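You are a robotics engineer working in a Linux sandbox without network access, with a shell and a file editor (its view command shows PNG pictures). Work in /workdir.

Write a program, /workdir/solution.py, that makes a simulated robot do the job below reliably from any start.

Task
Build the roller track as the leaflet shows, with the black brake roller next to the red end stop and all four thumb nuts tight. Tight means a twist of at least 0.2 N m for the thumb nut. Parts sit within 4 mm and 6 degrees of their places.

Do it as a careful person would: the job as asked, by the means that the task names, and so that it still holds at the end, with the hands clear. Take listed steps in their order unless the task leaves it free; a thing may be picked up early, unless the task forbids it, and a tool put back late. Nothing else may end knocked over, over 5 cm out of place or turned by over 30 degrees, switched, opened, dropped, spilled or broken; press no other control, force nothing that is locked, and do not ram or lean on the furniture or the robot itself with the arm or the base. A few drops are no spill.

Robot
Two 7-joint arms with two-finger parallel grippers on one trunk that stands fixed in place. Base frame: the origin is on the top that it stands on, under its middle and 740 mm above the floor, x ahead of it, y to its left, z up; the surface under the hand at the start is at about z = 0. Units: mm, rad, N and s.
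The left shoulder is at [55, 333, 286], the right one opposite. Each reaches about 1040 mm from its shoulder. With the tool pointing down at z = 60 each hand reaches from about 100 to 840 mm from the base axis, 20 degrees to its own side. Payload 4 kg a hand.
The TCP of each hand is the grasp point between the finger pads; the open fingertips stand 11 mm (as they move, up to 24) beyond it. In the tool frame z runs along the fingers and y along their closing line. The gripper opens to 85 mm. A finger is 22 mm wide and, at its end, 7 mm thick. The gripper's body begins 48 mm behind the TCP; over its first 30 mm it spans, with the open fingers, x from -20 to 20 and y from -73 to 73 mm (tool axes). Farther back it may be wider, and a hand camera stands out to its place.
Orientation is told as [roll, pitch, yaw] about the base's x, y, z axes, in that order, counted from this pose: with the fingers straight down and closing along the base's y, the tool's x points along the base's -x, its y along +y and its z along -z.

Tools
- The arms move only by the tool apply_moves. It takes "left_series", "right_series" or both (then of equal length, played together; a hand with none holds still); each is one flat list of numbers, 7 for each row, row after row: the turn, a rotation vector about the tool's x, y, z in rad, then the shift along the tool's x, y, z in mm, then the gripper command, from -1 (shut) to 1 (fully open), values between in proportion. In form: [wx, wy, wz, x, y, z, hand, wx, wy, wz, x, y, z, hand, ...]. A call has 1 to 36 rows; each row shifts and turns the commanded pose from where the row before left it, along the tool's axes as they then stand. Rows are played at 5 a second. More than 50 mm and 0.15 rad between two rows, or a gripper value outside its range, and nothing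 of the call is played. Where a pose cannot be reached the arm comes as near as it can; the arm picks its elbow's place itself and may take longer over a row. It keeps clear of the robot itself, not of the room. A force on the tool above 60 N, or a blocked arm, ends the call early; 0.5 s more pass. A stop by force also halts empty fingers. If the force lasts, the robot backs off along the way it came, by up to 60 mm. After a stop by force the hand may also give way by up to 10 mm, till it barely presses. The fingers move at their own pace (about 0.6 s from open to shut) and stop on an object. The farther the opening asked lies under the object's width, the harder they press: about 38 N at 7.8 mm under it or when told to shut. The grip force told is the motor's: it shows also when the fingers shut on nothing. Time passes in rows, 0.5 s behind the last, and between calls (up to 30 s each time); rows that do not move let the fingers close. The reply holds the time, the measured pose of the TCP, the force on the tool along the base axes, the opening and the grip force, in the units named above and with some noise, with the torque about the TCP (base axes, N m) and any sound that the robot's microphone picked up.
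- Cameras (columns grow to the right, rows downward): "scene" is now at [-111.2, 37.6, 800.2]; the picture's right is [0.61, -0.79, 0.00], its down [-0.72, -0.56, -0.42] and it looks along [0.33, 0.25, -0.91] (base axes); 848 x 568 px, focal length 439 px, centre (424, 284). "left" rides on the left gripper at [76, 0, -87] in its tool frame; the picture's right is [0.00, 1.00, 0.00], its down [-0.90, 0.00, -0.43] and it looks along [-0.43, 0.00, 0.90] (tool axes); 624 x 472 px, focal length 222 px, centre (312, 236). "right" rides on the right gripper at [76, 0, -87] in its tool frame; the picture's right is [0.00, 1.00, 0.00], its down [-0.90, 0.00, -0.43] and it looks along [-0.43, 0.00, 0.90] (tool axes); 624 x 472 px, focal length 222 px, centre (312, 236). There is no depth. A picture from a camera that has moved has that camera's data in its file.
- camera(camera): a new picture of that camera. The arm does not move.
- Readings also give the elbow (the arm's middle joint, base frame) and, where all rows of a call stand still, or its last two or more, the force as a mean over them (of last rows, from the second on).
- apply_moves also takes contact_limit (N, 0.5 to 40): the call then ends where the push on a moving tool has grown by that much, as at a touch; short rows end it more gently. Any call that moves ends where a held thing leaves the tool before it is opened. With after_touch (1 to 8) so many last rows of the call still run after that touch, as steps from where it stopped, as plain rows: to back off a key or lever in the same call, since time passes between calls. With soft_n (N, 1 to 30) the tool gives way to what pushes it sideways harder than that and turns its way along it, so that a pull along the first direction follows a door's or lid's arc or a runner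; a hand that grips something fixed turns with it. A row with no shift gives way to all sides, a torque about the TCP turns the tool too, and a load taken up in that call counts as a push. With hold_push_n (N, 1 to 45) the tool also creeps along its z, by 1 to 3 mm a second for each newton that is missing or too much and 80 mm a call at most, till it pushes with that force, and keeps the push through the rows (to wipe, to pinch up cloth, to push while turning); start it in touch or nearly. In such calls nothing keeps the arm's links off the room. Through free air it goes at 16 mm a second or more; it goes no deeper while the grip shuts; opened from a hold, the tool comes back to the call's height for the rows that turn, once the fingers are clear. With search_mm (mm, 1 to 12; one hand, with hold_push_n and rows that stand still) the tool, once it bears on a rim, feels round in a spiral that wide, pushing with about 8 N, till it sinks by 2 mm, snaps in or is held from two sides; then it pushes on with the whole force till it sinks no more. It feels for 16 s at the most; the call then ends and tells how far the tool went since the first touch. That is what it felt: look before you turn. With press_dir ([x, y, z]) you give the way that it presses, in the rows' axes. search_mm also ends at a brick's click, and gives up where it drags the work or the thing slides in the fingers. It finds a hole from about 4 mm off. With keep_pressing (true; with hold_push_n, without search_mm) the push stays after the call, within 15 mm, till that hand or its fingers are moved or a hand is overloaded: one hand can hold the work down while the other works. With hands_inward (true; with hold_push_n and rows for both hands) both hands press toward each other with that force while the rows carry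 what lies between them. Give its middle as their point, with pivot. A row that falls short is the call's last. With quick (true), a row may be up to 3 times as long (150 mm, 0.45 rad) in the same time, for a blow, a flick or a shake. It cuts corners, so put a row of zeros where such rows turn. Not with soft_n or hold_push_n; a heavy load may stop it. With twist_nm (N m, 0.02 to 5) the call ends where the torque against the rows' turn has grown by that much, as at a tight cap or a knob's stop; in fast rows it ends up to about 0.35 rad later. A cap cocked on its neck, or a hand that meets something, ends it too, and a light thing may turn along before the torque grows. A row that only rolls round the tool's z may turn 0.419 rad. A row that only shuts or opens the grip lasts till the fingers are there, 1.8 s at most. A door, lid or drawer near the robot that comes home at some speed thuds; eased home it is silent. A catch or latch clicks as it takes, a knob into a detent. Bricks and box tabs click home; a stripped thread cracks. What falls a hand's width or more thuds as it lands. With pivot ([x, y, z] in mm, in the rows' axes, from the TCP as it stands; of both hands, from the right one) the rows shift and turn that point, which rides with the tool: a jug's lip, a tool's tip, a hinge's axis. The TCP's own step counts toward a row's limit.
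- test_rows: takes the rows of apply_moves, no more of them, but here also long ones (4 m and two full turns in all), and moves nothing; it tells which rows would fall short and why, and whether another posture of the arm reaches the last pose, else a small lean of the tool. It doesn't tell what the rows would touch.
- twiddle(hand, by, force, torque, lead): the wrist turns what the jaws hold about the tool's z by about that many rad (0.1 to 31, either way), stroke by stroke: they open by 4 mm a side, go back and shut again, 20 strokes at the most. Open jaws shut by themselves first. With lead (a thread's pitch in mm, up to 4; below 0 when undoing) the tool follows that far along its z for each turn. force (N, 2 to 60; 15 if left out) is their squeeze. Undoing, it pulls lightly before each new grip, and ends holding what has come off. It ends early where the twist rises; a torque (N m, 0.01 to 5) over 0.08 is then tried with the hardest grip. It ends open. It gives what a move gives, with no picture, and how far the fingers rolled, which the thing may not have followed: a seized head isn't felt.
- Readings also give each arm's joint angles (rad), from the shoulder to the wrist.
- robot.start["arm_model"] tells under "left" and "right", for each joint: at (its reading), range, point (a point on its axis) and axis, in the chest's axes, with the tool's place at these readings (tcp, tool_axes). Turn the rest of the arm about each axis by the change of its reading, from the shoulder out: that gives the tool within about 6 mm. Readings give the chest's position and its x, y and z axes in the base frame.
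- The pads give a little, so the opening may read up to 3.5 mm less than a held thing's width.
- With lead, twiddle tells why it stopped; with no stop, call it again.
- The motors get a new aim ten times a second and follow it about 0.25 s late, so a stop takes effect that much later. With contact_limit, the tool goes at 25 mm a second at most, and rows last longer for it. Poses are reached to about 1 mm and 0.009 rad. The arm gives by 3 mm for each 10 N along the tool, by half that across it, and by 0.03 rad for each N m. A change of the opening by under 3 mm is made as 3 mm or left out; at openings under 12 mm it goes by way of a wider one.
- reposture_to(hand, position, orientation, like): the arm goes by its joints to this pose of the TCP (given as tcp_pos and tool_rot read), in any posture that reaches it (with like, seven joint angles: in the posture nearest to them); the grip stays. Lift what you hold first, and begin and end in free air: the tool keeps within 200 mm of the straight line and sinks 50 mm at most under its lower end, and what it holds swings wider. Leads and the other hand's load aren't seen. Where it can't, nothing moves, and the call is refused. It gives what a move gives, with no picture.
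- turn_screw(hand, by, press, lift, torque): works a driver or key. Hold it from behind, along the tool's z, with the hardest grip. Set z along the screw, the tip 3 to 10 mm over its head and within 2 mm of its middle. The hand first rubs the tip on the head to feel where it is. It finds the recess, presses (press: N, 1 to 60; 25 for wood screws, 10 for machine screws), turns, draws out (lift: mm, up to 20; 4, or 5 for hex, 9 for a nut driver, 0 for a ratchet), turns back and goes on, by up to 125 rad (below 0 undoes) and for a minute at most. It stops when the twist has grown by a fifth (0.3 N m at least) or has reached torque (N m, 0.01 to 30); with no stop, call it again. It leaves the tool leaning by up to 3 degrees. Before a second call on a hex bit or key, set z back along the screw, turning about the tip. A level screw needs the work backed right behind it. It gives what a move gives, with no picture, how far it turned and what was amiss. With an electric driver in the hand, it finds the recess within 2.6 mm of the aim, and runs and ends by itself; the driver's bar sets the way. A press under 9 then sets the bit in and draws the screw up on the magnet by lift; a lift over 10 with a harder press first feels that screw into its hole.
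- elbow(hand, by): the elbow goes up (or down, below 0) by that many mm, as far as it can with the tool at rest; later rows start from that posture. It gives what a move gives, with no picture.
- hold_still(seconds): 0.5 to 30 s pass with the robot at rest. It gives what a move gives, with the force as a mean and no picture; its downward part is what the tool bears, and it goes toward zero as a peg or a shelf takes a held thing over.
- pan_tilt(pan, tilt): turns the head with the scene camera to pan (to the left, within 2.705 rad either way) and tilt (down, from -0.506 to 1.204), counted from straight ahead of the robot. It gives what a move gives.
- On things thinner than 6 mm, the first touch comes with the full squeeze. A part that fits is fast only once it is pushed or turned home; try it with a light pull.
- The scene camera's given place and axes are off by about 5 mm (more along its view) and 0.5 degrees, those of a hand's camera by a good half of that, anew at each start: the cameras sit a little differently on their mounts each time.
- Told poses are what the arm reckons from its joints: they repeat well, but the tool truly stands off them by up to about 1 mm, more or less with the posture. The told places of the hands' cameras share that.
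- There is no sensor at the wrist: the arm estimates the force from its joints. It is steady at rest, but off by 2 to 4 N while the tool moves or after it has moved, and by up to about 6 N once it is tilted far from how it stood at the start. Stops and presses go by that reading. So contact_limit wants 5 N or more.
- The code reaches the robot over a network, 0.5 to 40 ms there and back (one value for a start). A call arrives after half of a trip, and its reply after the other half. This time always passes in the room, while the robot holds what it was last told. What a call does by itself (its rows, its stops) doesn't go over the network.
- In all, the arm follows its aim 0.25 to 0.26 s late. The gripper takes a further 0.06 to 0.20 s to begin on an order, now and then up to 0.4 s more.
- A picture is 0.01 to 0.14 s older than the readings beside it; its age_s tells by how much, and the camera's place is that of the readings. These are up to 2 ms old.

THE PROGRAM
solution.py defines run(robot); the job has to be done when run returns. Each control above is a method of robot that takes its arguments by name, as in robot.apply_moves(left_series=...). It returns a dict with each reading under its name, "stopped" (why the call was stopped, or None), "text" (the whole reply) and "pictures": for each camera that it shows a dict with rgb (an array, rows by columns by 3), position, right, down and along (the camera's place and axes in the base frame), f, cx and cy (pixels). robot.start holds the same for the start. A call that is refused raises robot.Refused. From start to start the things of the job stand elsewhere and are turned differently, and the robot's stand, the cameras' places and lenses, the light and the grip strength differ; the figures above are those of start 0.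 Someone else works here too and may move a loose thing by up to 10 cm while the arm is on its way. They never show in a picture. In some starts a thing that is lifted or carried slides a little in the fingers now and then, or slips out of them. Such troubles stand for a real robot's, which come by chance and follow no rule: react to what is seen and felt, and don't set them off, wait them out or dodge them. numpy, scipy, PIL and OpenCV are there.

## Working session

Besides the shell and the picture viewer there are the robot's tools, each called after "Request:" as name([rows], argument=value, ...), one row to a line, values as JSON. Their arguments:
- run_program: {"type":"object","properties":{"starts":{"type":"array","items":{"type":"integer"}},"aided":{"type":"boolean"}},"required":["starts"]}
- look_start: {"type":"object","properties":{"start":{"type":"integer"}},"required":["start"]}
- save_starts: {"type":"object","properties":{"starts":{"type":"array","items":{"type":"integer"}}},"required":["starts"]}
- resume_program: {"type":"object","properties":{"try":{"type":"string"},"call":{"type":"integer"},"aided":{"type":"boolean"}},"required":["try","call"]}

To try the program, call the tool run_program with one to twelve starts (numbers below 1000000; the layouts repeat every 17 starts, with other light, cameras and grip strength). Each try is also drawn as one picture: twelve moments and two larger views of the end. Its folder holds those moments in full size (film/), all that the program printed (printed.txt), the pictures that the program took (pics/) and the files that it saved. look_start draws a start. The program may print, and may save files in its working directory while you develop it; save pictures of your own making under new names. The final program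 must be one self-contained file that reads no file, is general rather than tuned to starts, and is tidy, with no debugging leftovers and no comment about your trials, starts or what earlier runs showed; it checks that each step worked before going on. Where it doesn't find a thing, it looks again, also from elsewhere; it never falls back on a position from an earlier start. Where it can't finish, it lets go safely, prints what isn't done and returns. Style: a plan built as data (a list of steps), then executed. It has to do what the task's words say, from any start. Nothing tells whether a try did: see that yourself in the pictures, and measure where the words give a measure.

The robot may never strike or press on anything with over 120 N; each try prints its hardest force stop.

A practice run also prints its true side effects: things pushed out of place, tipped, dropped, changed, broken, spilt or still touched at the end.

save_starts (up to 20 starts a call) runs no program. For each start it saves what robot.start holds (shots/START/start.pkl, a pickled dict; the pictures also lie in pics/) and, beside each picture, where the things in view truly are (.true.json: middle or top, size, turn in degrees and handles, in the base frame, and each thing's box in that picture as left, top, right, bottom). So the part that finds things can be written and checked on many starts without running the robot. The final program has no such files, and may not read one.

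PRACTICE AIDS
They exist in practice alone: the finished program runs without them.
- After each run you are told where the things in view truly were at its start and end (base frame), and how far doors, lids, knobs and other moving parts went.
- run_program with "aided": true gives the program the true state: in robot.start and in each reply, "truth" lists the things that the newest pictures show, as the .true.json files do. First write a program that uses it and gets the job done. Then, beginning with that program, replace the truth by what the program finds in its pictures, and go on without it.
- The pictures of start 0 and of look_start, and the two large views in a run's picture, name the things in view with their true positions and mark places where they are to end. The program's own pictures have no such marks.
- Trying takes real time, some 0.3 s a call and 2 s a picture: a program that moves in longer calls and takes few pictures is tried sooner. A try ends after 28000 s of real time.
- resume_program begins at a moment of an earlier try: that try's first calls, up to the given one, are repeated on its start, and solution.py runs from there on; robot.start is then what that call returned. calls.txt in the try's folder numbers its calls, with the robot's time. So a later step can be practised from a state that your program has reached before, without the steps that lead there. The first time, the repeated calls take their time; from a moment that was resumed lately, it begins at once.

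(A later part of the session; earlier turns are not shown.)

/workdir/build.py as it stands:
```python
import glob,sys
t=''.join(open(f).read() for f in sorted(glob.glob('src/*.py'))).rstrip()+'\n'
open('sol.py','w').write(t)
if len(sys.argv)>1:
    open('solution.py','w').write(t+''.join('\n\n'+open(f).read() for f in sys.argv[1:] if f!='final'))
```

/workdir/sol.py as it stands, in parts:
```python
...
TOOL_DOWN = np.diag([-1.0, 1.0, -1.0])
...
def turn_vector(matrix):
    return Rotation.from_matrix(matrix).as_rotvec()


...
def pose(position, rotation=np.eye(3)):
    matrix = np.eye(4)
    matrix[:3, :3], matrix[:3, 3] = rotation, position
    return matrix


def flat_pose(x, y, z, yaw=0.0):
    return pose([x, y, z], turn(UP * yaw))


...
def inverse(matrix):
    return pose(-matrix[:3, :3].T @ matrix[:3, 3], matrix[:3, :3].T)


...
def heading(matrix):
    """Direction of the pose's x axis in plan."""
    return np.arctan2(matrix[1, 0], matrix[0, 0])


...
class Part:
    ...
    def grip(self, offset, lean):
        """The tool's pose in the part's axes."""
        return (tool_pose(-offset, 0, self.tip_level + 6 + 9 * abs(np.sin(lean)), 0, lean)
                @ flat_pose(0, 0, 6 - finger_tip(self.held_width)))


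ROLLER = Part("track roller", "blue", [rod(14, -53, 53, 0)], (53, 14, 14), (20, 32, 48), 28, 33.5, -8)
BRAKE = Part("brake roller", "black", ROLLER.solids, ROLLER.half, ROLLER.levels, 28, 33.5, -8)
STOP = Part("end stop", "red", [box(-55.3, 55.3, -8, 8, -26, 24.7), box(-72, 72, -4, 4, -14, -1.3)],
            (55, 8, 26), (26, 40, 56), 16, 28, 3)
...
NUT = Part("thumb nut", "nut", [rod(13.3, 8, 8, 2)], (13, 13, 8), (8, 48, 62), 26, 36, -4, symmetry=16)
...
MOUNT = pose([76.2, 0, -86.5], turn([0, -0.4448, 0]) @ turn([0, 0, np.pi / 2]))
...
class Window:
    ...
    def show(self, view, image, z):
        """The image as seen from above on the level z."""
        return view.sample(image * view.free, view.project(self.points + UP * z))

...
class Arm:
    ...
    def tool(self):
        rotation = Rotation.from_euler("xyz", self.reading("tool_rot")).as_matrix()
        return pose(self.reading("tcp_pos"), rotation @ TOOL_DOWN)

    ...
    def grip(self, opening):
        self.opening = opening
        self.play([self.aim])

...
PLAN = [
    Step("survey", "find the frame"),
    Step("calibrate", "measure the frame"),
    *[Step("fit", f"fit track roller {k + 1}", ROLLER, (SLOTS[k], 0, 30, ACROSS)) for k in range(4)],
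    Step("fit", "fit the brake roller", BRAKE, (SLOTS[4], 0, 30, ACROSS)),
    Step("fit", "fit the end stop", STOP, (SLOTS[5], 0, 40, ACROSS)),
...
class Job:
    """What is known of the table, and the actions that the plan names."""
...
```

```bash
cd /workdir && cat > dev.py <<'EOF'
import pickle as _pk, traceback as _tb, time as _tm
np.set_printoptions(precision=1,suppress=True,linewidth=200)
def p6(T): return np.r_[T[:3,3],1000*turn_vector(T[:3,:3])].round(1)
def p4(T): return None if T is None else np.r_[T[:3,3],np.degrees(heading(T)),np.degrees(np.arcsin(T[2,0]))].round(1)
_LOG=[None]
def log(*a):
    if _LOG[0] is None: _LOG[0]=open('log.txt','w')
    _print(*a,file=_LOG[0],flush=True)
import builtins as _bi
_print=_bi.print
def print(*a): _print(*a);log('PRINT',*a)
class Rec:
    def __init__(s,robot):
        s._r=robot;s.start=robot.start;s.Refused=robot.Refused;s.n=0;s.last=dict(robot.start);s.truth=robot.start.get('truth');s.job=None;s.t=0
    def __getattr__(s,name):
        def f(**k):
            try: r=getattr(s._r,name)(**k)
            except s.Refused as e:
                log('   REFUSED',name,e);raise
            s.n+=1;s.t=r.get('time_s',s.t)
            if r.get('truth'): s.truth=r['truth']
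            if name=='camera':
                d=dict(r['pictures'][k['camera']]);d['st']={a:b for a,b in s.last.items() if a not in('pictures','truth')};d['truth']=r.get('truth');d['cam']=k['camera']
                for a in s.job.arms:
                    if a.name==k['camera']: d['mount']=a.mount;d['load']=a.load and (a.load[0].name,a.load[1])
                d['frame']=s.job.frame
                d.pop('rgb');_pk.dump(d,open(f'c{s.n:04d}.pkl','wb'));log(f'   [{s.n} pic {k["camera"]}]')
            elif name!='test_rows':
                s.last={a:b for a,b in r.items() if a not in('pictures','truth')}
                extra=[l for l in r['text'].split('\n') if not l.startswith(('time_s','left_','right_','chest','head','left joints','right joints'))]
                h='left' if 'left_series' in k else 'right' if 'right_series' in k else k.get('hand','left')
                o={a:b for a,b in k.items() if not a.endswith('series')}
                log(f'   [{s.n} {name[:5]} {h[0]} {len(k.get(h+"_series",[]))//7} t={s.t}]',o or '',np.array(r[h+'_tcp_pos']),'w',r[h+'_width'],r[h+'_finger_force'],'F',np.array(r[h+'_contact_force']),'Tz',r[h+'_torque'][2],' | '.join(extra))
            elif 'fall short' in r['text']: log('   test',r['text'][:300].replace('\n',' | '))
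            return r
        return f
def _wrap(cls,name,show):
    f=getattr(cls,name)
    def g(s,*a,**k):
        r=f(s,*a,**k)
        try: m=show(s,r,*a,**k)
        except Exception as e: m='show failed '+repr(e)
        if m: log('  ',name,m)
        return r
    setattr(cls,name,g)
def _near(J,part,T):
    c=[x for x in (J.robot.truth or []) if x['name']==part.name]
    if not c or T is None: return ''
    x=min(c,key=lambda x:np.linalg.norm(np.array(x['centre'])-T[:3,3]))
    dy=(np.degrees(heading(T))-x['yaw']-(90 if part in(ROLLER,BRAKE,STOP) else 0)+90)%180-90
    return f" err {T[:3,3]-x['centre']}"+('' if part is NUT else f' {dy:.1f}')
_wrap(Job,'find',lambda s,r,part,v:f'{part.name} '+'; '.join(f'{q:.2f} {p4(p)}{_near(s,part,p)}' for q,p in r)+' .')
_wrap(Job,'choose',lambda s,m,part,pl,g:'none' if m is None else f'{m.arm.name} {m.cost:.2f} {p4(m.lying)} lean {-np.arcsin(m.grip[0,2]):.1f} off {m.grip[0,3]:.0f} relay {m.relay}')
_wrap(Job,'measure_load',lambda s,r,a,v:f'{p6(r@TOOL4)}'+_near(s,a.load[0],v.tool@r))
_wrap(Job,'seat_in',lambda s,r,v,st,h:f'{p6(inverse(s.frame@flat_pose(*st.seat))@r)}')
_wrap(Job,'seated',lambda s,r,st,v:f'{st.text} '+('NONE'+_near(s,st.part,s.frame@flat_pose(*st.seat)) if r is None else f'{p6(inverse(s.frame@flat_pose(*st.seat))@r)}'+_near(s,st.part,r)))
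_wrap(Job,'calibrate',lambda s,r,st:f'{p4(s.frame)} '+' '.join(str(p6(inverse(MOUNT)@a.mount)) for a in s.arms)+' leaflets '+' '.join(str(p4(l)) for l in s.room.leaflets))
_wrap(Job,'survey',lambda s,r,st:f'{p4(s.frame)} wall {p4(s.room.wall)} leaflets '+' '.join(str(p4(l)) for l in s.room.leaflets))
TOOL4=pose([0,0,0],TOOL_DOWN)
_stroke=Job.stroke
def _s(*a):
    r=_stroke(*a);log(f'   stroke {a[-2]-a[-1]:.1f} twist {r:.2f}');return r
Job.stroke=staticmethod(_s)
_co=Job.carry_out
def _c(s,step):
    s.robot.job=s;i=PLAN.index(step)
    log(f'== {i} {step.text} call {s.robot.n} t={s.robot.t} cpu={_tm.process_time():.0f}')
    _pk.dump(dict(frame=s.frame,room=s.room.__dict__,fitted={PLAN.index(k):v for k,v in s.fitted.items()},arm=s.arm and s.arm.name,
        arms=[dict(mount=a.mount,parked=a.parked,opening=a.opening,aim=a.aim) for a in s.arms],call=s.robot.n),open(f's{i:02d}.pkl','wb'))
    return _co(s,step)
Job.carry_out=_c
_run=run
def run(robot):
    r=Rec(robot)
    try: _run(r)
    except Exception:
        log(_tb.format_exc());_print(_tb.format_exc()[-600:])
    log('END',r.n,r.t)
EOF
python3 build.py dev.py && python3 -c "import solution"
```

```text
(no output)
```

Request:
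run_program(starts=[13,0,5], aided=true)

```text
start 13: the program ran to its end; ended at 759 s after 390 calls; force stops 0; side effects: none; picture: runs/012_start13/film.png
truly, at the start (base frame, mm): track roller middle [296.0, 423.0, 22.0], turned 99.0 degrees; track roller middle [303.0, 380.0, 22.0], turned 99.0 degrees; track roller middle [317.0, 295.0, 22.0], turned 99.0 degrees; track roller middle [324.0, 253.0, 22.0], turned 99.0 degrees; brake roller middle [309.0, 343.0, 22.0], turned 99.0 degrees; end stop middle [410.0, -323.0, 26.0], turned -91.0 degrees; guide rail middle [217.0, -187.0, 16.0], turned -4.0 degrees; guide rail middle [351.0, -252.0, 16.0], turned -2.0 degrees; thumb nut middle [12.0, -216.0, 8.0], turned -61.0 degrees; thumb nut middle [145.0, -283.0, 8.0], turned 163.0 degrees; thumb nut middle [161.0, -351.0, 8.0], turned 99.0 degrees; thumb nut middle [265.0, -345.0, 8.0], turned 106.0 degrees; leaflet middle [559.0, 61.0, 133.0], turned -89.0 degrees; roller rest middle [310.0, 340.0, 6.0], turned -81.0 degrees
truly, at the end (base frame, mm): track roller middle [254.0, -5.0, 30.0], turned 90.0 degrees; track roller middle [254.0, 46.0, 30.0], turned 90.0 degrees; track roller middle [254.0, 96.0, 30.0], turned 90.0 degrees; track roller middle [254.0, 146.0, 30.0], turned 90.0 degrees; brake roller middle [254.0, -55.0, 30.0], turned 90.0 degrees; end stop middle [254.0, -94.0, 40.0], turned -90.0 degrees; guide rail middle [323.0, 21.0, 56.0], turned -90.0 degrees; guide rail middle [188.0, 20.0, 56.0], turned -90.0 degrees; thumb nut middle [323.0, 172.0, 56.0], turned -38.0 degrees; thumb nut middle [187.0, -132.0, 56.0], turned 95.0 degrees; thumb nut middle [323.0, -132.0, 56.0], turned 7.0 degrees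; thumb nut middle [187.0, 172.0, 56.0], turned -31.0 degrees; platen roller middle [179.0, -652.0, 17.0], turned 0.0 degrees; roll guide middle [235.0, -525.0, 27.0], turned -90.0 degrees; print head middle [255.0, -655.0, 19.0], turned -90.0 degrees; peel bar middle [155.0, -495.0, 14.0], turned -90.0 degrees
fit track roller 1: the track roller is not in its seat
fit track roller 3: the fingers came down on something
fit thumb nut 4: the fingers did not get the thumb nut
The track is built.

start 0: the program ran to its end; ended at 148 s after 125 calls; force stops 0; side effects: none; picture: runs/012_start0/film.png
truly, at the start (base frame, mm): track roller middle [188.0, 785.0, 22.0], turned 118.0 degrees; track roller middle [208.0, 747.0, 22.0], turned 118.0 degrees; track roller middle [248.0, 670.0, 22.0], turned 118.0 degrees; track roller middle [268.0, 632.0, 22.0], turned 118.0 degrees; brake roller middle [226.0, 713.0, 22.0], turned 118.0 degrees; end stop middle [462.0, 21.0, 26.0], turned -160.0 degrees; guide rail middle [445.0, 307.0, 16.0], turned 95.0 degrees; guide rail middle [203.0, 133.0, 16.0], turned -15.0 degrees; thumb nut middle [210.0, -33.0, 8.0], turned 0.0 degrees; thumb nut middle [98.0, 32.0, 8.0], turned 36.0 degrees; thumb nut middle [200.0, 41.0, 8.0], turned -43.0 degrees; thumb nut middle [347.0, 27.0, 8.0], turned 11.0 degrees; roller rest middle [227.0, 711.0, 6.0], turned -62.0 degrees; yellow route label middle [266.0, 1056.0, 75.0], turned -90.0 degrees; network card middle [380.0, -150.0, 26.0], turned -90.0 degrees; roll guide middle [285.0, -125.0, 27.0], turned -90.0 degrees
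truly, at the end (base frame, mm): track roller middle [188.0, 785.0, 22.0], turned 118.0 degrees; track roller middle [208.0, 747.0, 22.0], turned 118.0 degrees; track roller middle [248.0, 671.0, 22.0], turned 117.0 degrees; track roller middle [306.0, 496.0, 30.0], turned 90.0 degrees; brake roller middle [226.0, 713.0, 22.0], turned 118.0 degrees; end stop middle [462.0, 21.0, 26.0], turned -160.0 degrees; guide rail middle [445.0, 307.0, 16.0], turned 95.0 degrees; guide rail middle [203.0, 133.0, 16.0], turned -15.0 degrees; thumb nut middle [210.0, -33.0, 8.0], turned 0.0 degrees; thumb nut middle [98.0, 32.0, 8.0], turned 36.0 degrees; thumb nut middle [200.0, 41.0, 8.0], turned -43.0 degrees; thumb nut middle [347.0, 27.0, 8.0], turned 11.0 degrees; bearing clip middle [215.0, -665.0, 9.0], turned -90.0 degrees; bearing clip middle [215.0, -720.0, 9.0], turned -90.0 degrees; roller rest middle [227.0, 711.0, 6.0], turned -62.0 degrees; battery pack middle [225.0, -780.0, 28.0], turned -90.0 degrees
fit track roller 1: the track roller is not in its seat
fit track roller 1: the track roller is not in its seat
fit track roller 1: the track roller is not in its seat
fit track roller 1: the track roller is not in its seat
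fit track roller 1: the track roller is not in its seat
fit track roller 1: the track roller is not in its seat
Not done: fit track roller 1; fit track roller 2; fit track roller 3; fit track roller 4; fit the brake roller; fit the end stop; fit guide rail 1; fit guide rail 2; fit thumb nut 1; tighten thumb nut 1; fit thumb nut 2; tighten thumb nut 2; fit thumb nut 3; tighten thumb nut 3; fit thumb nut 4; tighten thumb nut 4; check the track

start 5: the program ran to its end; ended at 141 s after 124 calls; force stops 0; side effects: none; picture: runs/012_start5/film.png
truly, at the start (base frame, mm): track roller middle [143.0, 811.0, 22.0], turned 127.0 degrees; track roller middle [169.0, 776.0, 22.0], turned 127.0 degrees; track roller middle [221.0, 707.0, 22.0], turned 127.0 degrees; track roller middle [247.0, 673.0, 22.0], turned 127.0 degrees; brake roller middle [192.0, 746.0, 22.0], turned 127.0 degrees; end stop middle [338.0, 37.0, 26.0], turned -172.0 degrees; guide rail middle [328.0, 205.0, 16.0], turned -1.0 degrees; guide rail middle [307.0, 152.0, 16.0], turned -1.0 degrees; thumb nut middle [98.0, 63.0, 8.0], turned -175.0 degrees; thumb nut middle [168.0, 86.0, 8.0], turned -2.0 degrees; thumb nut middle [286.0, 53.0, 8.0], turned 86.0 degrees; thumb nut middle [288.0, 5.0, 8.0], turned 83.0 degrees; network card middle [330.0, -100.0, 26.0], turned -90.0 degrees; roller rest middle [193.0, 744.0, 6.0], turned -53.0 degrees; roll guide middle [235.0, -75.0, 27.0], turned -90.0 degrees; roll guide middle [235.0, -125.0, 27.0], turned -90.0 degrees
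truly, at the end (base frame, mm): track roller middle [143.0, 811.0, 22.0], turned 127.0 degrees; track roller middle [169.0, 776.0, 22.0], turned 127.0 degrees; track roller middle [221.0, 707.0, 22.0], turned 127.0 degrees; track roller middle [255.0, 545.0, 30.0], turned 90.0 degrees; brake roller middle [192.0, 746.0, 22.0], turned 127.0 degrees; end stop middle [338.0, 37.0, 26.0], turned -172.0 degrees; guide rail middle [328.0, 205.0, 16.0], turned -1.0 degrees; guide rail middle [307.0, 152.0, 16.0], turned -1.0 degrees; thumb nut middle [98.0, 63.0, 8.0], turned -175.0 degrees; thumb nut middle [168.0, 86.0, 8.0], turned -2.0 degrees; thumb nut middle [286.0, 53.0, 8.0], turned 86.0 degrees; thumb nut middle [288.0, 5.0, 8.0], turned 83.0 degrees; bearing clip middle [165.0, -615.0, 9.0], turned -90.0 degrees; battery pack middle [175.0, -730.0, 28.0], turned -90.0 degrees; bearing clip middle [165.0, -670.0, 9.0], turned -90.0 degrees; spare printer cover middle [325.0, -695.0, 32.0], turned -90.0 degrees
fit track roller 1: the track roller is not in its seat
fit track roller 1: the track roller is not in its seat
fit track roller 1: the track roller is not in its seat
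fit track roller 1: the track roller is not in its seat
fit track roller 1: the track roller is not in its seat
fit track roller 1: the track roller is not in its seat
Not done: fit track roller 1; fit track roller 2; fit track roller 3; fit track roller 4; fit the brake roller; fit the end stop; fit guide rail 1; fit guide rail 2; fit thumb nut 1; tighten thumb nut 1; fit thumb nut 2; tighten thumb nut 2; fit thumb nut 3; tighten thumb nut 3; fit thumb nut 4; tighten thumb nut 4; check the track
```

```bash
cd /workdir; cut -c1-260 runs/012_start13/log.txt | head -150
```

```text
== 0 find the frame call 0 t=0 cpu=1
   survey [248.  28.   0. -90.   0.] wall [676.   0.   0.   0.   0.] leaflets [460.  64.   0.   0.   0.]
== 1 measure the frame call 0 t=0 cpu=2
   [1 apply l 17 t=5.5]  [169.2 609.1 341.2] w 85.1 0.1 F [ 0.2 -1.2 -0.3] Tz 0.13 
   [2 apply r 8 t=7.7]  [247.4  29.7 150.2] w 85.1 0.0 F [1.4 0.7 0.6] Tz 0.06 
   [3 pic right]
   [4 apply r 13 t=10.8]  [248.1  28.9 149.9] w 85.1 0.1 F [ 0.3 -1.2  0. ] Tz 0.24 
   [5 pic right]
   [6 apply r 13 t=14.0]  [247.8  29.4 149.9] w 85.1 0.0 F [ 1.2  0.9 -0.8] Tz 0.25 
   [7 pic right]
   [8 apply r 9 t=16.4]  [248.2  29.2 150.4] w 85.1 0.0 F [0.8 0.1 0.3] Tz 0.14 
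   [9 pic right]
   [10 apply r 23 t=21.6]  [ 169.3 -610.1  339.6] w 85.1 0.0 F [ 0.3 -1.3  1.6] Tz 0.1 
   [11 apply l 19 t=26.0]  [247.   29.6 151. ] w 85.1 0.0 F [ 0.4 -1.5 -1. ] Tz 0.22 
   [12 pic left]
   [13 apply l 14 t=29.4]  [247.  -41.1 150.6] w 85.1 0.1 F [ 1.  -0.5 -0.4] Tz 0.2 
   [14 pic left]
   [15 apply l 13 t=32.5]  [247.5  29.2 150.8] w 85.1 0.1 F [-0.3  0.7  1.7] Tz 0.35 
   [16 pic left]
   [17 apply l 9 t=34.9]  [247.2  29.1 151. ] w 85.1 0.0 F [-1.2 -0.9  0.1] Tz 0.23 
   [18 pic left]
   calibrate [255.   20.8  -0.1 -89.9   0. ] [-1.5  0.7 -6.9 -6.4  4.3 -2.3] [-0.2  0.3  7.7  3.6  1.  -0.1] leaflets [465.  69.   0.   0.   0.]
== 2 fit track roller 1 call 18 t=34.9 cpu=4
   find track roller  .
   find track roller 0.61 [320.2 258.   18.4   9.6  -0. ] err [-3.8  5.  -3.6] 0.6; 0.67 [312.9 300.5  18.5   9.7  -0. ] err [-4.1  5.5 -3.5] 0.7; 0.68 [291.6 428.8  18.8   9.5  -0. ] err [-4.4  5.8 -3.2] 0.5; 0.60 [299.  386.6  18.4   9.6  -0. ] err [-4.   6.
   choose left -0.79 [ 291.6  428.8   18.8 -170.5    0. ] lean -0.2 off -4 relay False
   [20 apply l 13 t=40.6]  [295.  429.2 110.6] w 33.6 0.0 F [ 1.  -0.8  0.8] Tz 0.23 
   [21 pic left]
   find track roller 0.74 [296.3 423.   22.2   9.7   0. ] err [0.3 0.  0.2] 0.7; 0.76 [303.5 380.7  22.4   9.7   0. ] err [0.5 0.7 0.4] 0.7; 0.66 [317.8 295.5  21.9   9.7   0. ] err [ 0.8  0.5 -0.1] 0.7; 0.64 [324.4 244.6  15.1   9.9  -0. ] err [ 0.4 -8.4 -6.9
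   choose left -1.11 [ 303.5  380.7   22.4 -170.3   -0. ] lean -0.2 off -4 relay False
   [23 apply l 3 t=42.1]  [306.9 380.7 110.6] w 33.6 0.1 F [0.2 0.2 0.9] Tz 0.22 
   [24 pic left]
   find track roller 0.79 [303.4 380.7  22.6   9.8   0. ] err [0.4 0.7 0.6] 0.8; 0.80 [317.6 296.   22.5   9.8   0. ] err [0.6 1.  0.5] 0.8; 0.75 [295.2 423.4  19.9   9.7   0. ] err [-0.8  0.4 -2.1] 0.7; 0.67 [324.6 253.   21.6   9.8   0. ] err [ 0.6  0.  -0.4
   choose left -1.25 [ 317.6  296.    22.5 -170.2   -0. ] lean -0.2 off -4 relay False
   [26 apply l 3 t=43.5]  [320.8 296.3 110.2] w 33.6 0.1 F [ 0.  -0.2  0.2] Tz 0.02 
   [27 pic left]
   find track roller 0.79 [317.8 296.1  22.5   9.8   0. ] err [0.8 1.1 0.5] 0.8; 0.79 [302.6 380.9  21.7   9.7  -0. ] err [-0.4  0.9 -0.3] 0.7; 0.77 [324.4 253.3  21.1   9.8  -0. ] err [ 0.4  0.3 -0.9] 0.8; 0.67 [293.4 426.8  17.3   9.7  -0. ] err [-2.6  3.8 -
   choose left -1.28 [ 324.4  253.3   21.1 -170.2    0. ] lean -0.2 off -4 relay False
   [29 apply l 2 t=44.8]  [327.7 253.4 110.2] w 33.6 0.0 F [ 1.1 -0.3 -0.1] Tz 0.18 
   [30 pic left]
   find track roller 0.80 [324.7 253.6  22.1   9.7   0. ] err [0.7 0.6 0.1] 0.7; 0.76 [316.6 296.3  19.8   9.7   0. ] err [-0.4  1.3 -2.2] 0.7; 0.69 [300.3 384.5  17.3   9.7  -0. ] err [-2.7  4.5 -4.7] 0.7; 0.64 [292.2 429.6  15.8   9.7  -0. ] err [-3.8  6.6 -
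   choose left -1.55 [ 324.7  253.6   22.1 -170.3   -0. ] lean -0.2 off -4 relay False
   [32 apply l 2 t=46.1]  [328.3 254.4  73.8] w 33.6 0.1 F [0.3 0.2 0.9] Tz 0.28 
   [33 apply l 7 t=48.0] {'contact_limit': 12} [328.3 253.9  40.5] w 33.6 0.0 F [ 0.7 -0.1  0.7] Tz 0.19 
   [34 apply l 1 t=49.1]  [328.2 254.1  40.5] w 27.2 35.4 F [0.4 0.7 0.9] Tz 0.2 
   [35 apply l 9 t=51.5]  [257.6 145.9 118.4] w 27.2 35.9 F [ 0.7  0.1 -0.4] Tz 0.16 
   [36 pic left]
   measure_load [  0.5  -0.2  19.1  -0.2 193.7  -2.4] err [ 0.3  1.1 -0.4] 0.0
   seat_in [-0.   0.7  0.1  0.   0.   1.2]
   [37 apply l 2 t=52.9]  [257.8 146.4  79.1] w 27.2 35.4 F [0.4 0.2 1.2] Tz 0.17 
   [38 apply l 7 t=54.9] {'contact_limit': 12} [257.3 146.1  48.6] w 27.2 35.8 F [ 0.8 -0.6  3.4] Tz 0.33 
   [39 apply l 1 t=57.1]  [257.3 146.1  48.6] w 33.6 0.0 F [0.4 0.7 0.4] Tz 0.31 
   [40 apply l 4 t=58.5]  [257.4 146.2 111.1] w 33.6 0.1 F [ 0.4  0.2 -1.4] Tz 0.26 
   [41 pic left]
   seat_in [-0.3  0.5 -0.2  0.   0.   2.7]
   seated fit track roller 1 NONE err [ 0.8 -0.2 -0.1] 0.1
PRINT fit track roller 1: the track roller is not in its seat
   [42 apply l 1 t=59.5]  [257.4 146.3 110.8] w 40.9 0.0 F [ 0.4  0.3 -1.3] Tz 0.25 
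   [43 apply l 2 t=60.4]  [257.9 146.  146.1] w 40.9 0.1 F [-0.3 -0.9 -1.1] Tz 0.14 
   [44 pic left]
   find track roller 0.91 [316.3 297.2  21.    9.5  -0. ] err [-0.7  2.2 -1. ] 0.5; 0.69 [257.7 147.2  39.3   0.7   3.6] err [3.7 1.2 9.3] 0.7; 0.33 [286.2 382.6  22.1   9.6   0. ] err [-16.8   2.6   0.1] 0.6 .
   choose left -6.26 [ 257.7  147.2   39.3 -179.3   -3.6] lean -0.2 off -4 relay False
   [46 apply l 2 t=62.1]  [260.  147.1 110.7] w 33.6 0.0 F [ 0.2 -2.2  0.5] Tz 0.09 
   [47 pic left]
   find track roller 0.67 [254.  146.3  29.8   0.3  -0. ] err [-0.   0.3 -0.2] 0.3; 0.81 [317.1 301.2  17.1   9.6  -0. ] err [ 0.1  6.2 -4.9] 0.6 .
   choose left -6.23 [ 254.   146.3   29.8 -179.7    0. ] lean -0.2 off -4 relay False
   seat_in [-0.   0.7  0.   0.   0.   1.5]
   seated fit track roller 1 [-0.9  0.6 -0.1 -0.   6.1  3.8] err [-0.1  0.3 -0.2] 0.3
== 3 fit track roller 2 call 48 t=62.1 cpu=8
   find track roller 0.81 [317.1 301.2  17.1   9.6  -0. ] err [ 0.1  6.2 -4.9] 0.6 .
   choose left -1.20 [ 317.1  301.2   17.1 -170.4    0. ] lean -0.2 off -4 relay False
   [50 apply l 5 t=64.2]  [320.2 301.7 110.8] w 33.6 0.0 F [ 0.9 -0.4  0.1] Tz 0.12 
   [51 pic left]
   find track roller 0.78 [317.5 296.1  22.7   9.8   0. ] err [0.5 1.1 0.7] 0.8; 0.79 [302.5 380.7  21.9   9.7  -0. ] err [-0.5  0.7 -0.1] 0.7; 0.67 [293.3 426.4  17.6   9.8  -0. ] err [-2.7  3.4 -4.4] 0.8 .
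   choose left -1.19 [ 317.5  296.1   22.7 -170.2   -0. ] lean -0.2 off -4 relay False
   [53 apply l 2 t=65.5]  [320.8 297.1  75.4] w 33.6 0.0 F [ 1.3 -0.7  1.8] Tz 0.22 
   [54 apply l 8 t=67.6] {'contact_limit': 12} [320.4 297.1  40.5] w 33.6 0.0 F [0.5 0.1 0.8] Tz 0.26 
   [55 apply l 1 t=68.7]  [321.7 297.2  40.8] w 27.7 36.1 F [0.4 0.4 1.4] Tz 0.25 
   [56 apply l 12 t=71.6]  [258.   95.8 118.7] w 27.7 36.2 F [1.1 0.3 0.2] Tz 0.18 
   [57 pic left]
   measure_load [ -0.3  -0.2  19.4   0.1 191.7   1.1] err [ 0.8  1.  -0.2] 0.0
   seat_in [-0.1  0.9  0.2  0.   0.   1.3]
   [58 apply l 2 t=73.1]  [258.5  96.8  79.6] w 27.7 35.8 F [-0.2  0.4 -0.6] Tz 0.26 
   [59 apply l 7 t=75.0] {'contact_limit': 12} [258.5  96.   49. ] w 27.7 35.8 F [-0.8 -1.5  4. ] Tz 0.42 
   [60 apply l 1 t=76.3]  [258.4  96.1  48.9] w 33.6 0.0 F [0.5 0.3 0.8] Tz 0.24 
   [61 apply l 4 t=77.7]  [259.3  96.6 110.7] w 33.6 0.0 F [ 0.  -0.5  0.4] Tz 0.13 
   [62 pic left]
   seat_in [-0.1  0.9  0.1  0.   0.   1.7]
   seated fit track roller 2 [-1.4  0.6 -0.9 -0.  18.6  2.8] err [-0.6  0.4 -1. ] 0.3
== 4 fit track roller 3 call 62 t=77.7 cpu=8
   find track roller  .
   find track roller 0.79 [302.5 380.7  21.9   9.7  -0. ] err [-0.5  0.7 -0.1] 0.7; 0.67 [293.3 426.4  17.6   9.8  -0. ] err [-2.7  3.4 -4.4] 0.8 .
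   choose left -1.00 [ 302.5  380.7   21.9 -170.3    0. ] lean -0.2 off -4 relay False
   [64 apply l 9 t=80.5]  [306.6 381.3 111. ] w 33.6 0.1 F [ 1.2 -0.8 -0.6] Tz 0.24 
   [65 pic left]
   find track roller 0.79 [303.3 380.7  22.6   9.8   0. ] err [0.3 0.7 0.6] 0.8; 0.76 [295.2 423.3  19.9   9.7  -0. ] err [-0.8  0.3 -2.1] 0.7 .
   choose left -1.11 [ 303.3  380.7   22.6 -170.2   -0. ] lean -0.2 off -4 relay False
   [67 apply l 2 t=82.0]  [307.9 381.6  75.6] w 33.6 0.2 F [ 1.2 -0.3  0.8] Tz 0.16 
   [68 apply l 3 t=83.1]  [306.5 380.6  74. ] w 33.6 0.0 F [ 1.1 -0.4  1.2] Tz 0.21 
   [69 apply l 7 t=85.1] {'contact_limit': 12} [306.9 381.3  49.7] w 33.6 0.0 F [ 1.1 -1.1  1.8] Tz 0.2 stopped in row 7 (left hand): the force on the tool changed by as much as was asked; the commanded pose now lies on the row's line, as far along as the tool
PRINT fit track roller 3: the fingers came down on something
   [70 apply l 1 t=86.0]  [306.8 381.3  49.6] w 40.3 0.0 F [ 1.  -1.6  0.3] Tz 0.12 
   [71 apply l 3 t=87.2]  [306.7 381.3 109.2] w 40.9 0.0 F [0.  0.6 0.8] Tz 0.0 
   [72 pic left]
   find track roller 0.79 [303.4 380.9  22.7   9.7   0. ] err [0.4 0.9 0.7] 0.7; 0.76 [295.2 423.5  20.1   9.6   0. ] err [-0.8  0.5 -1.9] 0.6 .
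   choose left -1.11 [ 303.4  380.9   22.7 -170.3   -0. ] lean -0.2 off -4 relay False
   [74 apply l 2 t=88.7]  [306.7 381.3 109.7] w 33.6 0.1 F [-0.2  0.2  0.8] Tz -0.05 
   [75 pic left]
   find track roller 0.79 [303.2 380.8  22.6   9.8   0. ] err [0.2 0.8 0.6] 0.8; 0.75 [295.3 423.5  20.1   9.6   0. ] err [-0.7  0.5 -1.9] 0.6 .
   choose left -1.12 [ 303.2  380.8   22.6 -170.2   -0. ] lean -0.2 off -4 relay False
   [77 apply l 2 t=90.0]  [306.6 381.2  73.4] w 33.6 0.1 F [-0.4  0.3  1. ] Tz 0.22 
   [78 apply l 7 t=91.9] {'contact_limit': 12} [306.9 380.9  40.4] w 33.6 0.0 F [0.9 0.1 1.3] Tz 0.38 
   [79 apply l 1 t=92.9]  [306.8 380.8  40.5] w 27.7 36.0 F [0.6 0.  1.4] Tz 0.37 
   [80 apply l 16 t=96.6]  [259.2  45.3 116.2] w 27.7 35.8 F [ 0.9 -0.7 -0.6] Tz 0.33 
   [81 pic left]
   measure_load [  0.4  -0.2  18.9   0.  191.8   0.2] err [ 0.8  0.5 -0.4] 0.1
   seat_in [-0.1  0.6  0.   0.   0.   2.3]
   [82 apply l 2 t=98.1]  [259.3  46.1  76.7] w 27.7 35.9 F [ 1.5 -0.6 -0.7] Tz 0.28 
   [83 apply l 3 t=99.2]  [257.8  47.1  77.3] w 27.7 35.8 F [ 1.1 -1.6 -1.2] Tz 0.1 
   [84 apply l 7 t=101.2] {'contact_limit': 12} [258.3  46.3  48.8] w 27.7 35.4 F [ 0.8 -3.2  3. ] Tz 0.15 
   [85 apply l 1 t=103.0]  [258.2  46.3  48.7] w 33.6 0.1 F [ 0.2 -0.9  0.9] Tz 0.14 
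   [86 apply l 4 t=104.3]  [257.3  46.6 108.6] w 33.6 0.0 F [1.4 1.6 0.7] Tz 0.2 
   [87 pic left]
   seat_in [-0.1  0.9 -0.2  0.   0.   1.7]
   seated fit track roller 3 [-1.1  0.7 -1.2 -0.  18.9  3.2] err [-0.1  0.4 -1.3] 0.3
== 5 fit track roller 4 call 87 t=104.3 cpu=11
   find track roller  .
   find track roller 0.75 [295.3 423.5  20.1   9.6   0. ] err [-0.7  0.5 -1.9] 0.6 .
   choose left -0.74 [ 295.3  423.5   20.1 -170.4   -0. ] lean -0.2 off -4 relay False
   [89 apply l 12 t=107.9]  [297.7 424.5 109.2] w 33.6 0.0 F [ 0.5 -0.2  0.1] Tz 0.09 
   [90 pic left]
   find track roller 0.79 [296.1 423.1  22.6   9.7   0. ] err [0.1 0.1 0.6] 0.7 .
   choose left -1.03 [ 296.1  423.1   22.6 -170.3   -0. ] lean -0.2 off -4 relay False
   [92 apply l 2 t=109.3]  [299.4 423.7  73.8] w 33.6 0.0 F [0.4 0.3 1. ] Tz 0.18 
   [93 apply l 7 t=111.3] {'contact_limit': 12} [299.3 423.6  39.8] w 33.6 0.1 F [1.1 0.2 0.4] Tz 0.32 
   [94 apply l 1 t=112.2]  [299.2 423.6  39.9] w 27.2 35.3 F [1.  0.1 0.7] Tz 0.3 
   [95 apply l 19 t=116.5]  [259.   -4.1 116.9] w 27.2 35.5 F [ 1.4 -0.2 -0.2] Tz 0.13 
   [96 pic left]
   measure_load [  0.4  -0.3  18.2   0.1 188.6   0.8] err [ 0.8  1.1 -0. ] -0.0
   seat_in [-0.2  0.2  0.6  0.   0.   2.2]
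   [97 apply l 2 t=118.1]  [258.9  -4.1  76.6] w 27.2 36.2 F [ 1.6  0.4 -1.2] Tz 0.45 
   [98 apply l 3 t=119.2]  [258.   -4.2  77.5] w 27.2 35.9 F [ 2.1  0.4 -1.2] Tz 0.32 
   [99 apply l 7 t=121.1] {'contact_limit': 12} [258.6  -4.7  48.1] w 27.2 35.8 F [1.9 1.6 5.4] Tz 0.18 
   [100 apply l 1 t=122.5]  [258.5  -4.8  48. ] w 33.6 0.0 F [1.3 1.1 0.8] Tz 0.18 
   [101 apply l 4 t=123.8]  [257.9  -4.5 108.4] w 33.6 0.0 F [ 0.  -1.  -0.4] Tz 0.25 
   [102 pic left]
   seat_in [-0.1  0.8  0.1  0.   0.   1.7]
   seated fit track roller 4 [-0.6 -0.2 -0.8 -0.  19.1  4.2] err [ 0.5  0.6 -0.9] 0.4
== 6 fit the brake roller call 102 t=123.8 cpu=13
   find brake roller  .
```

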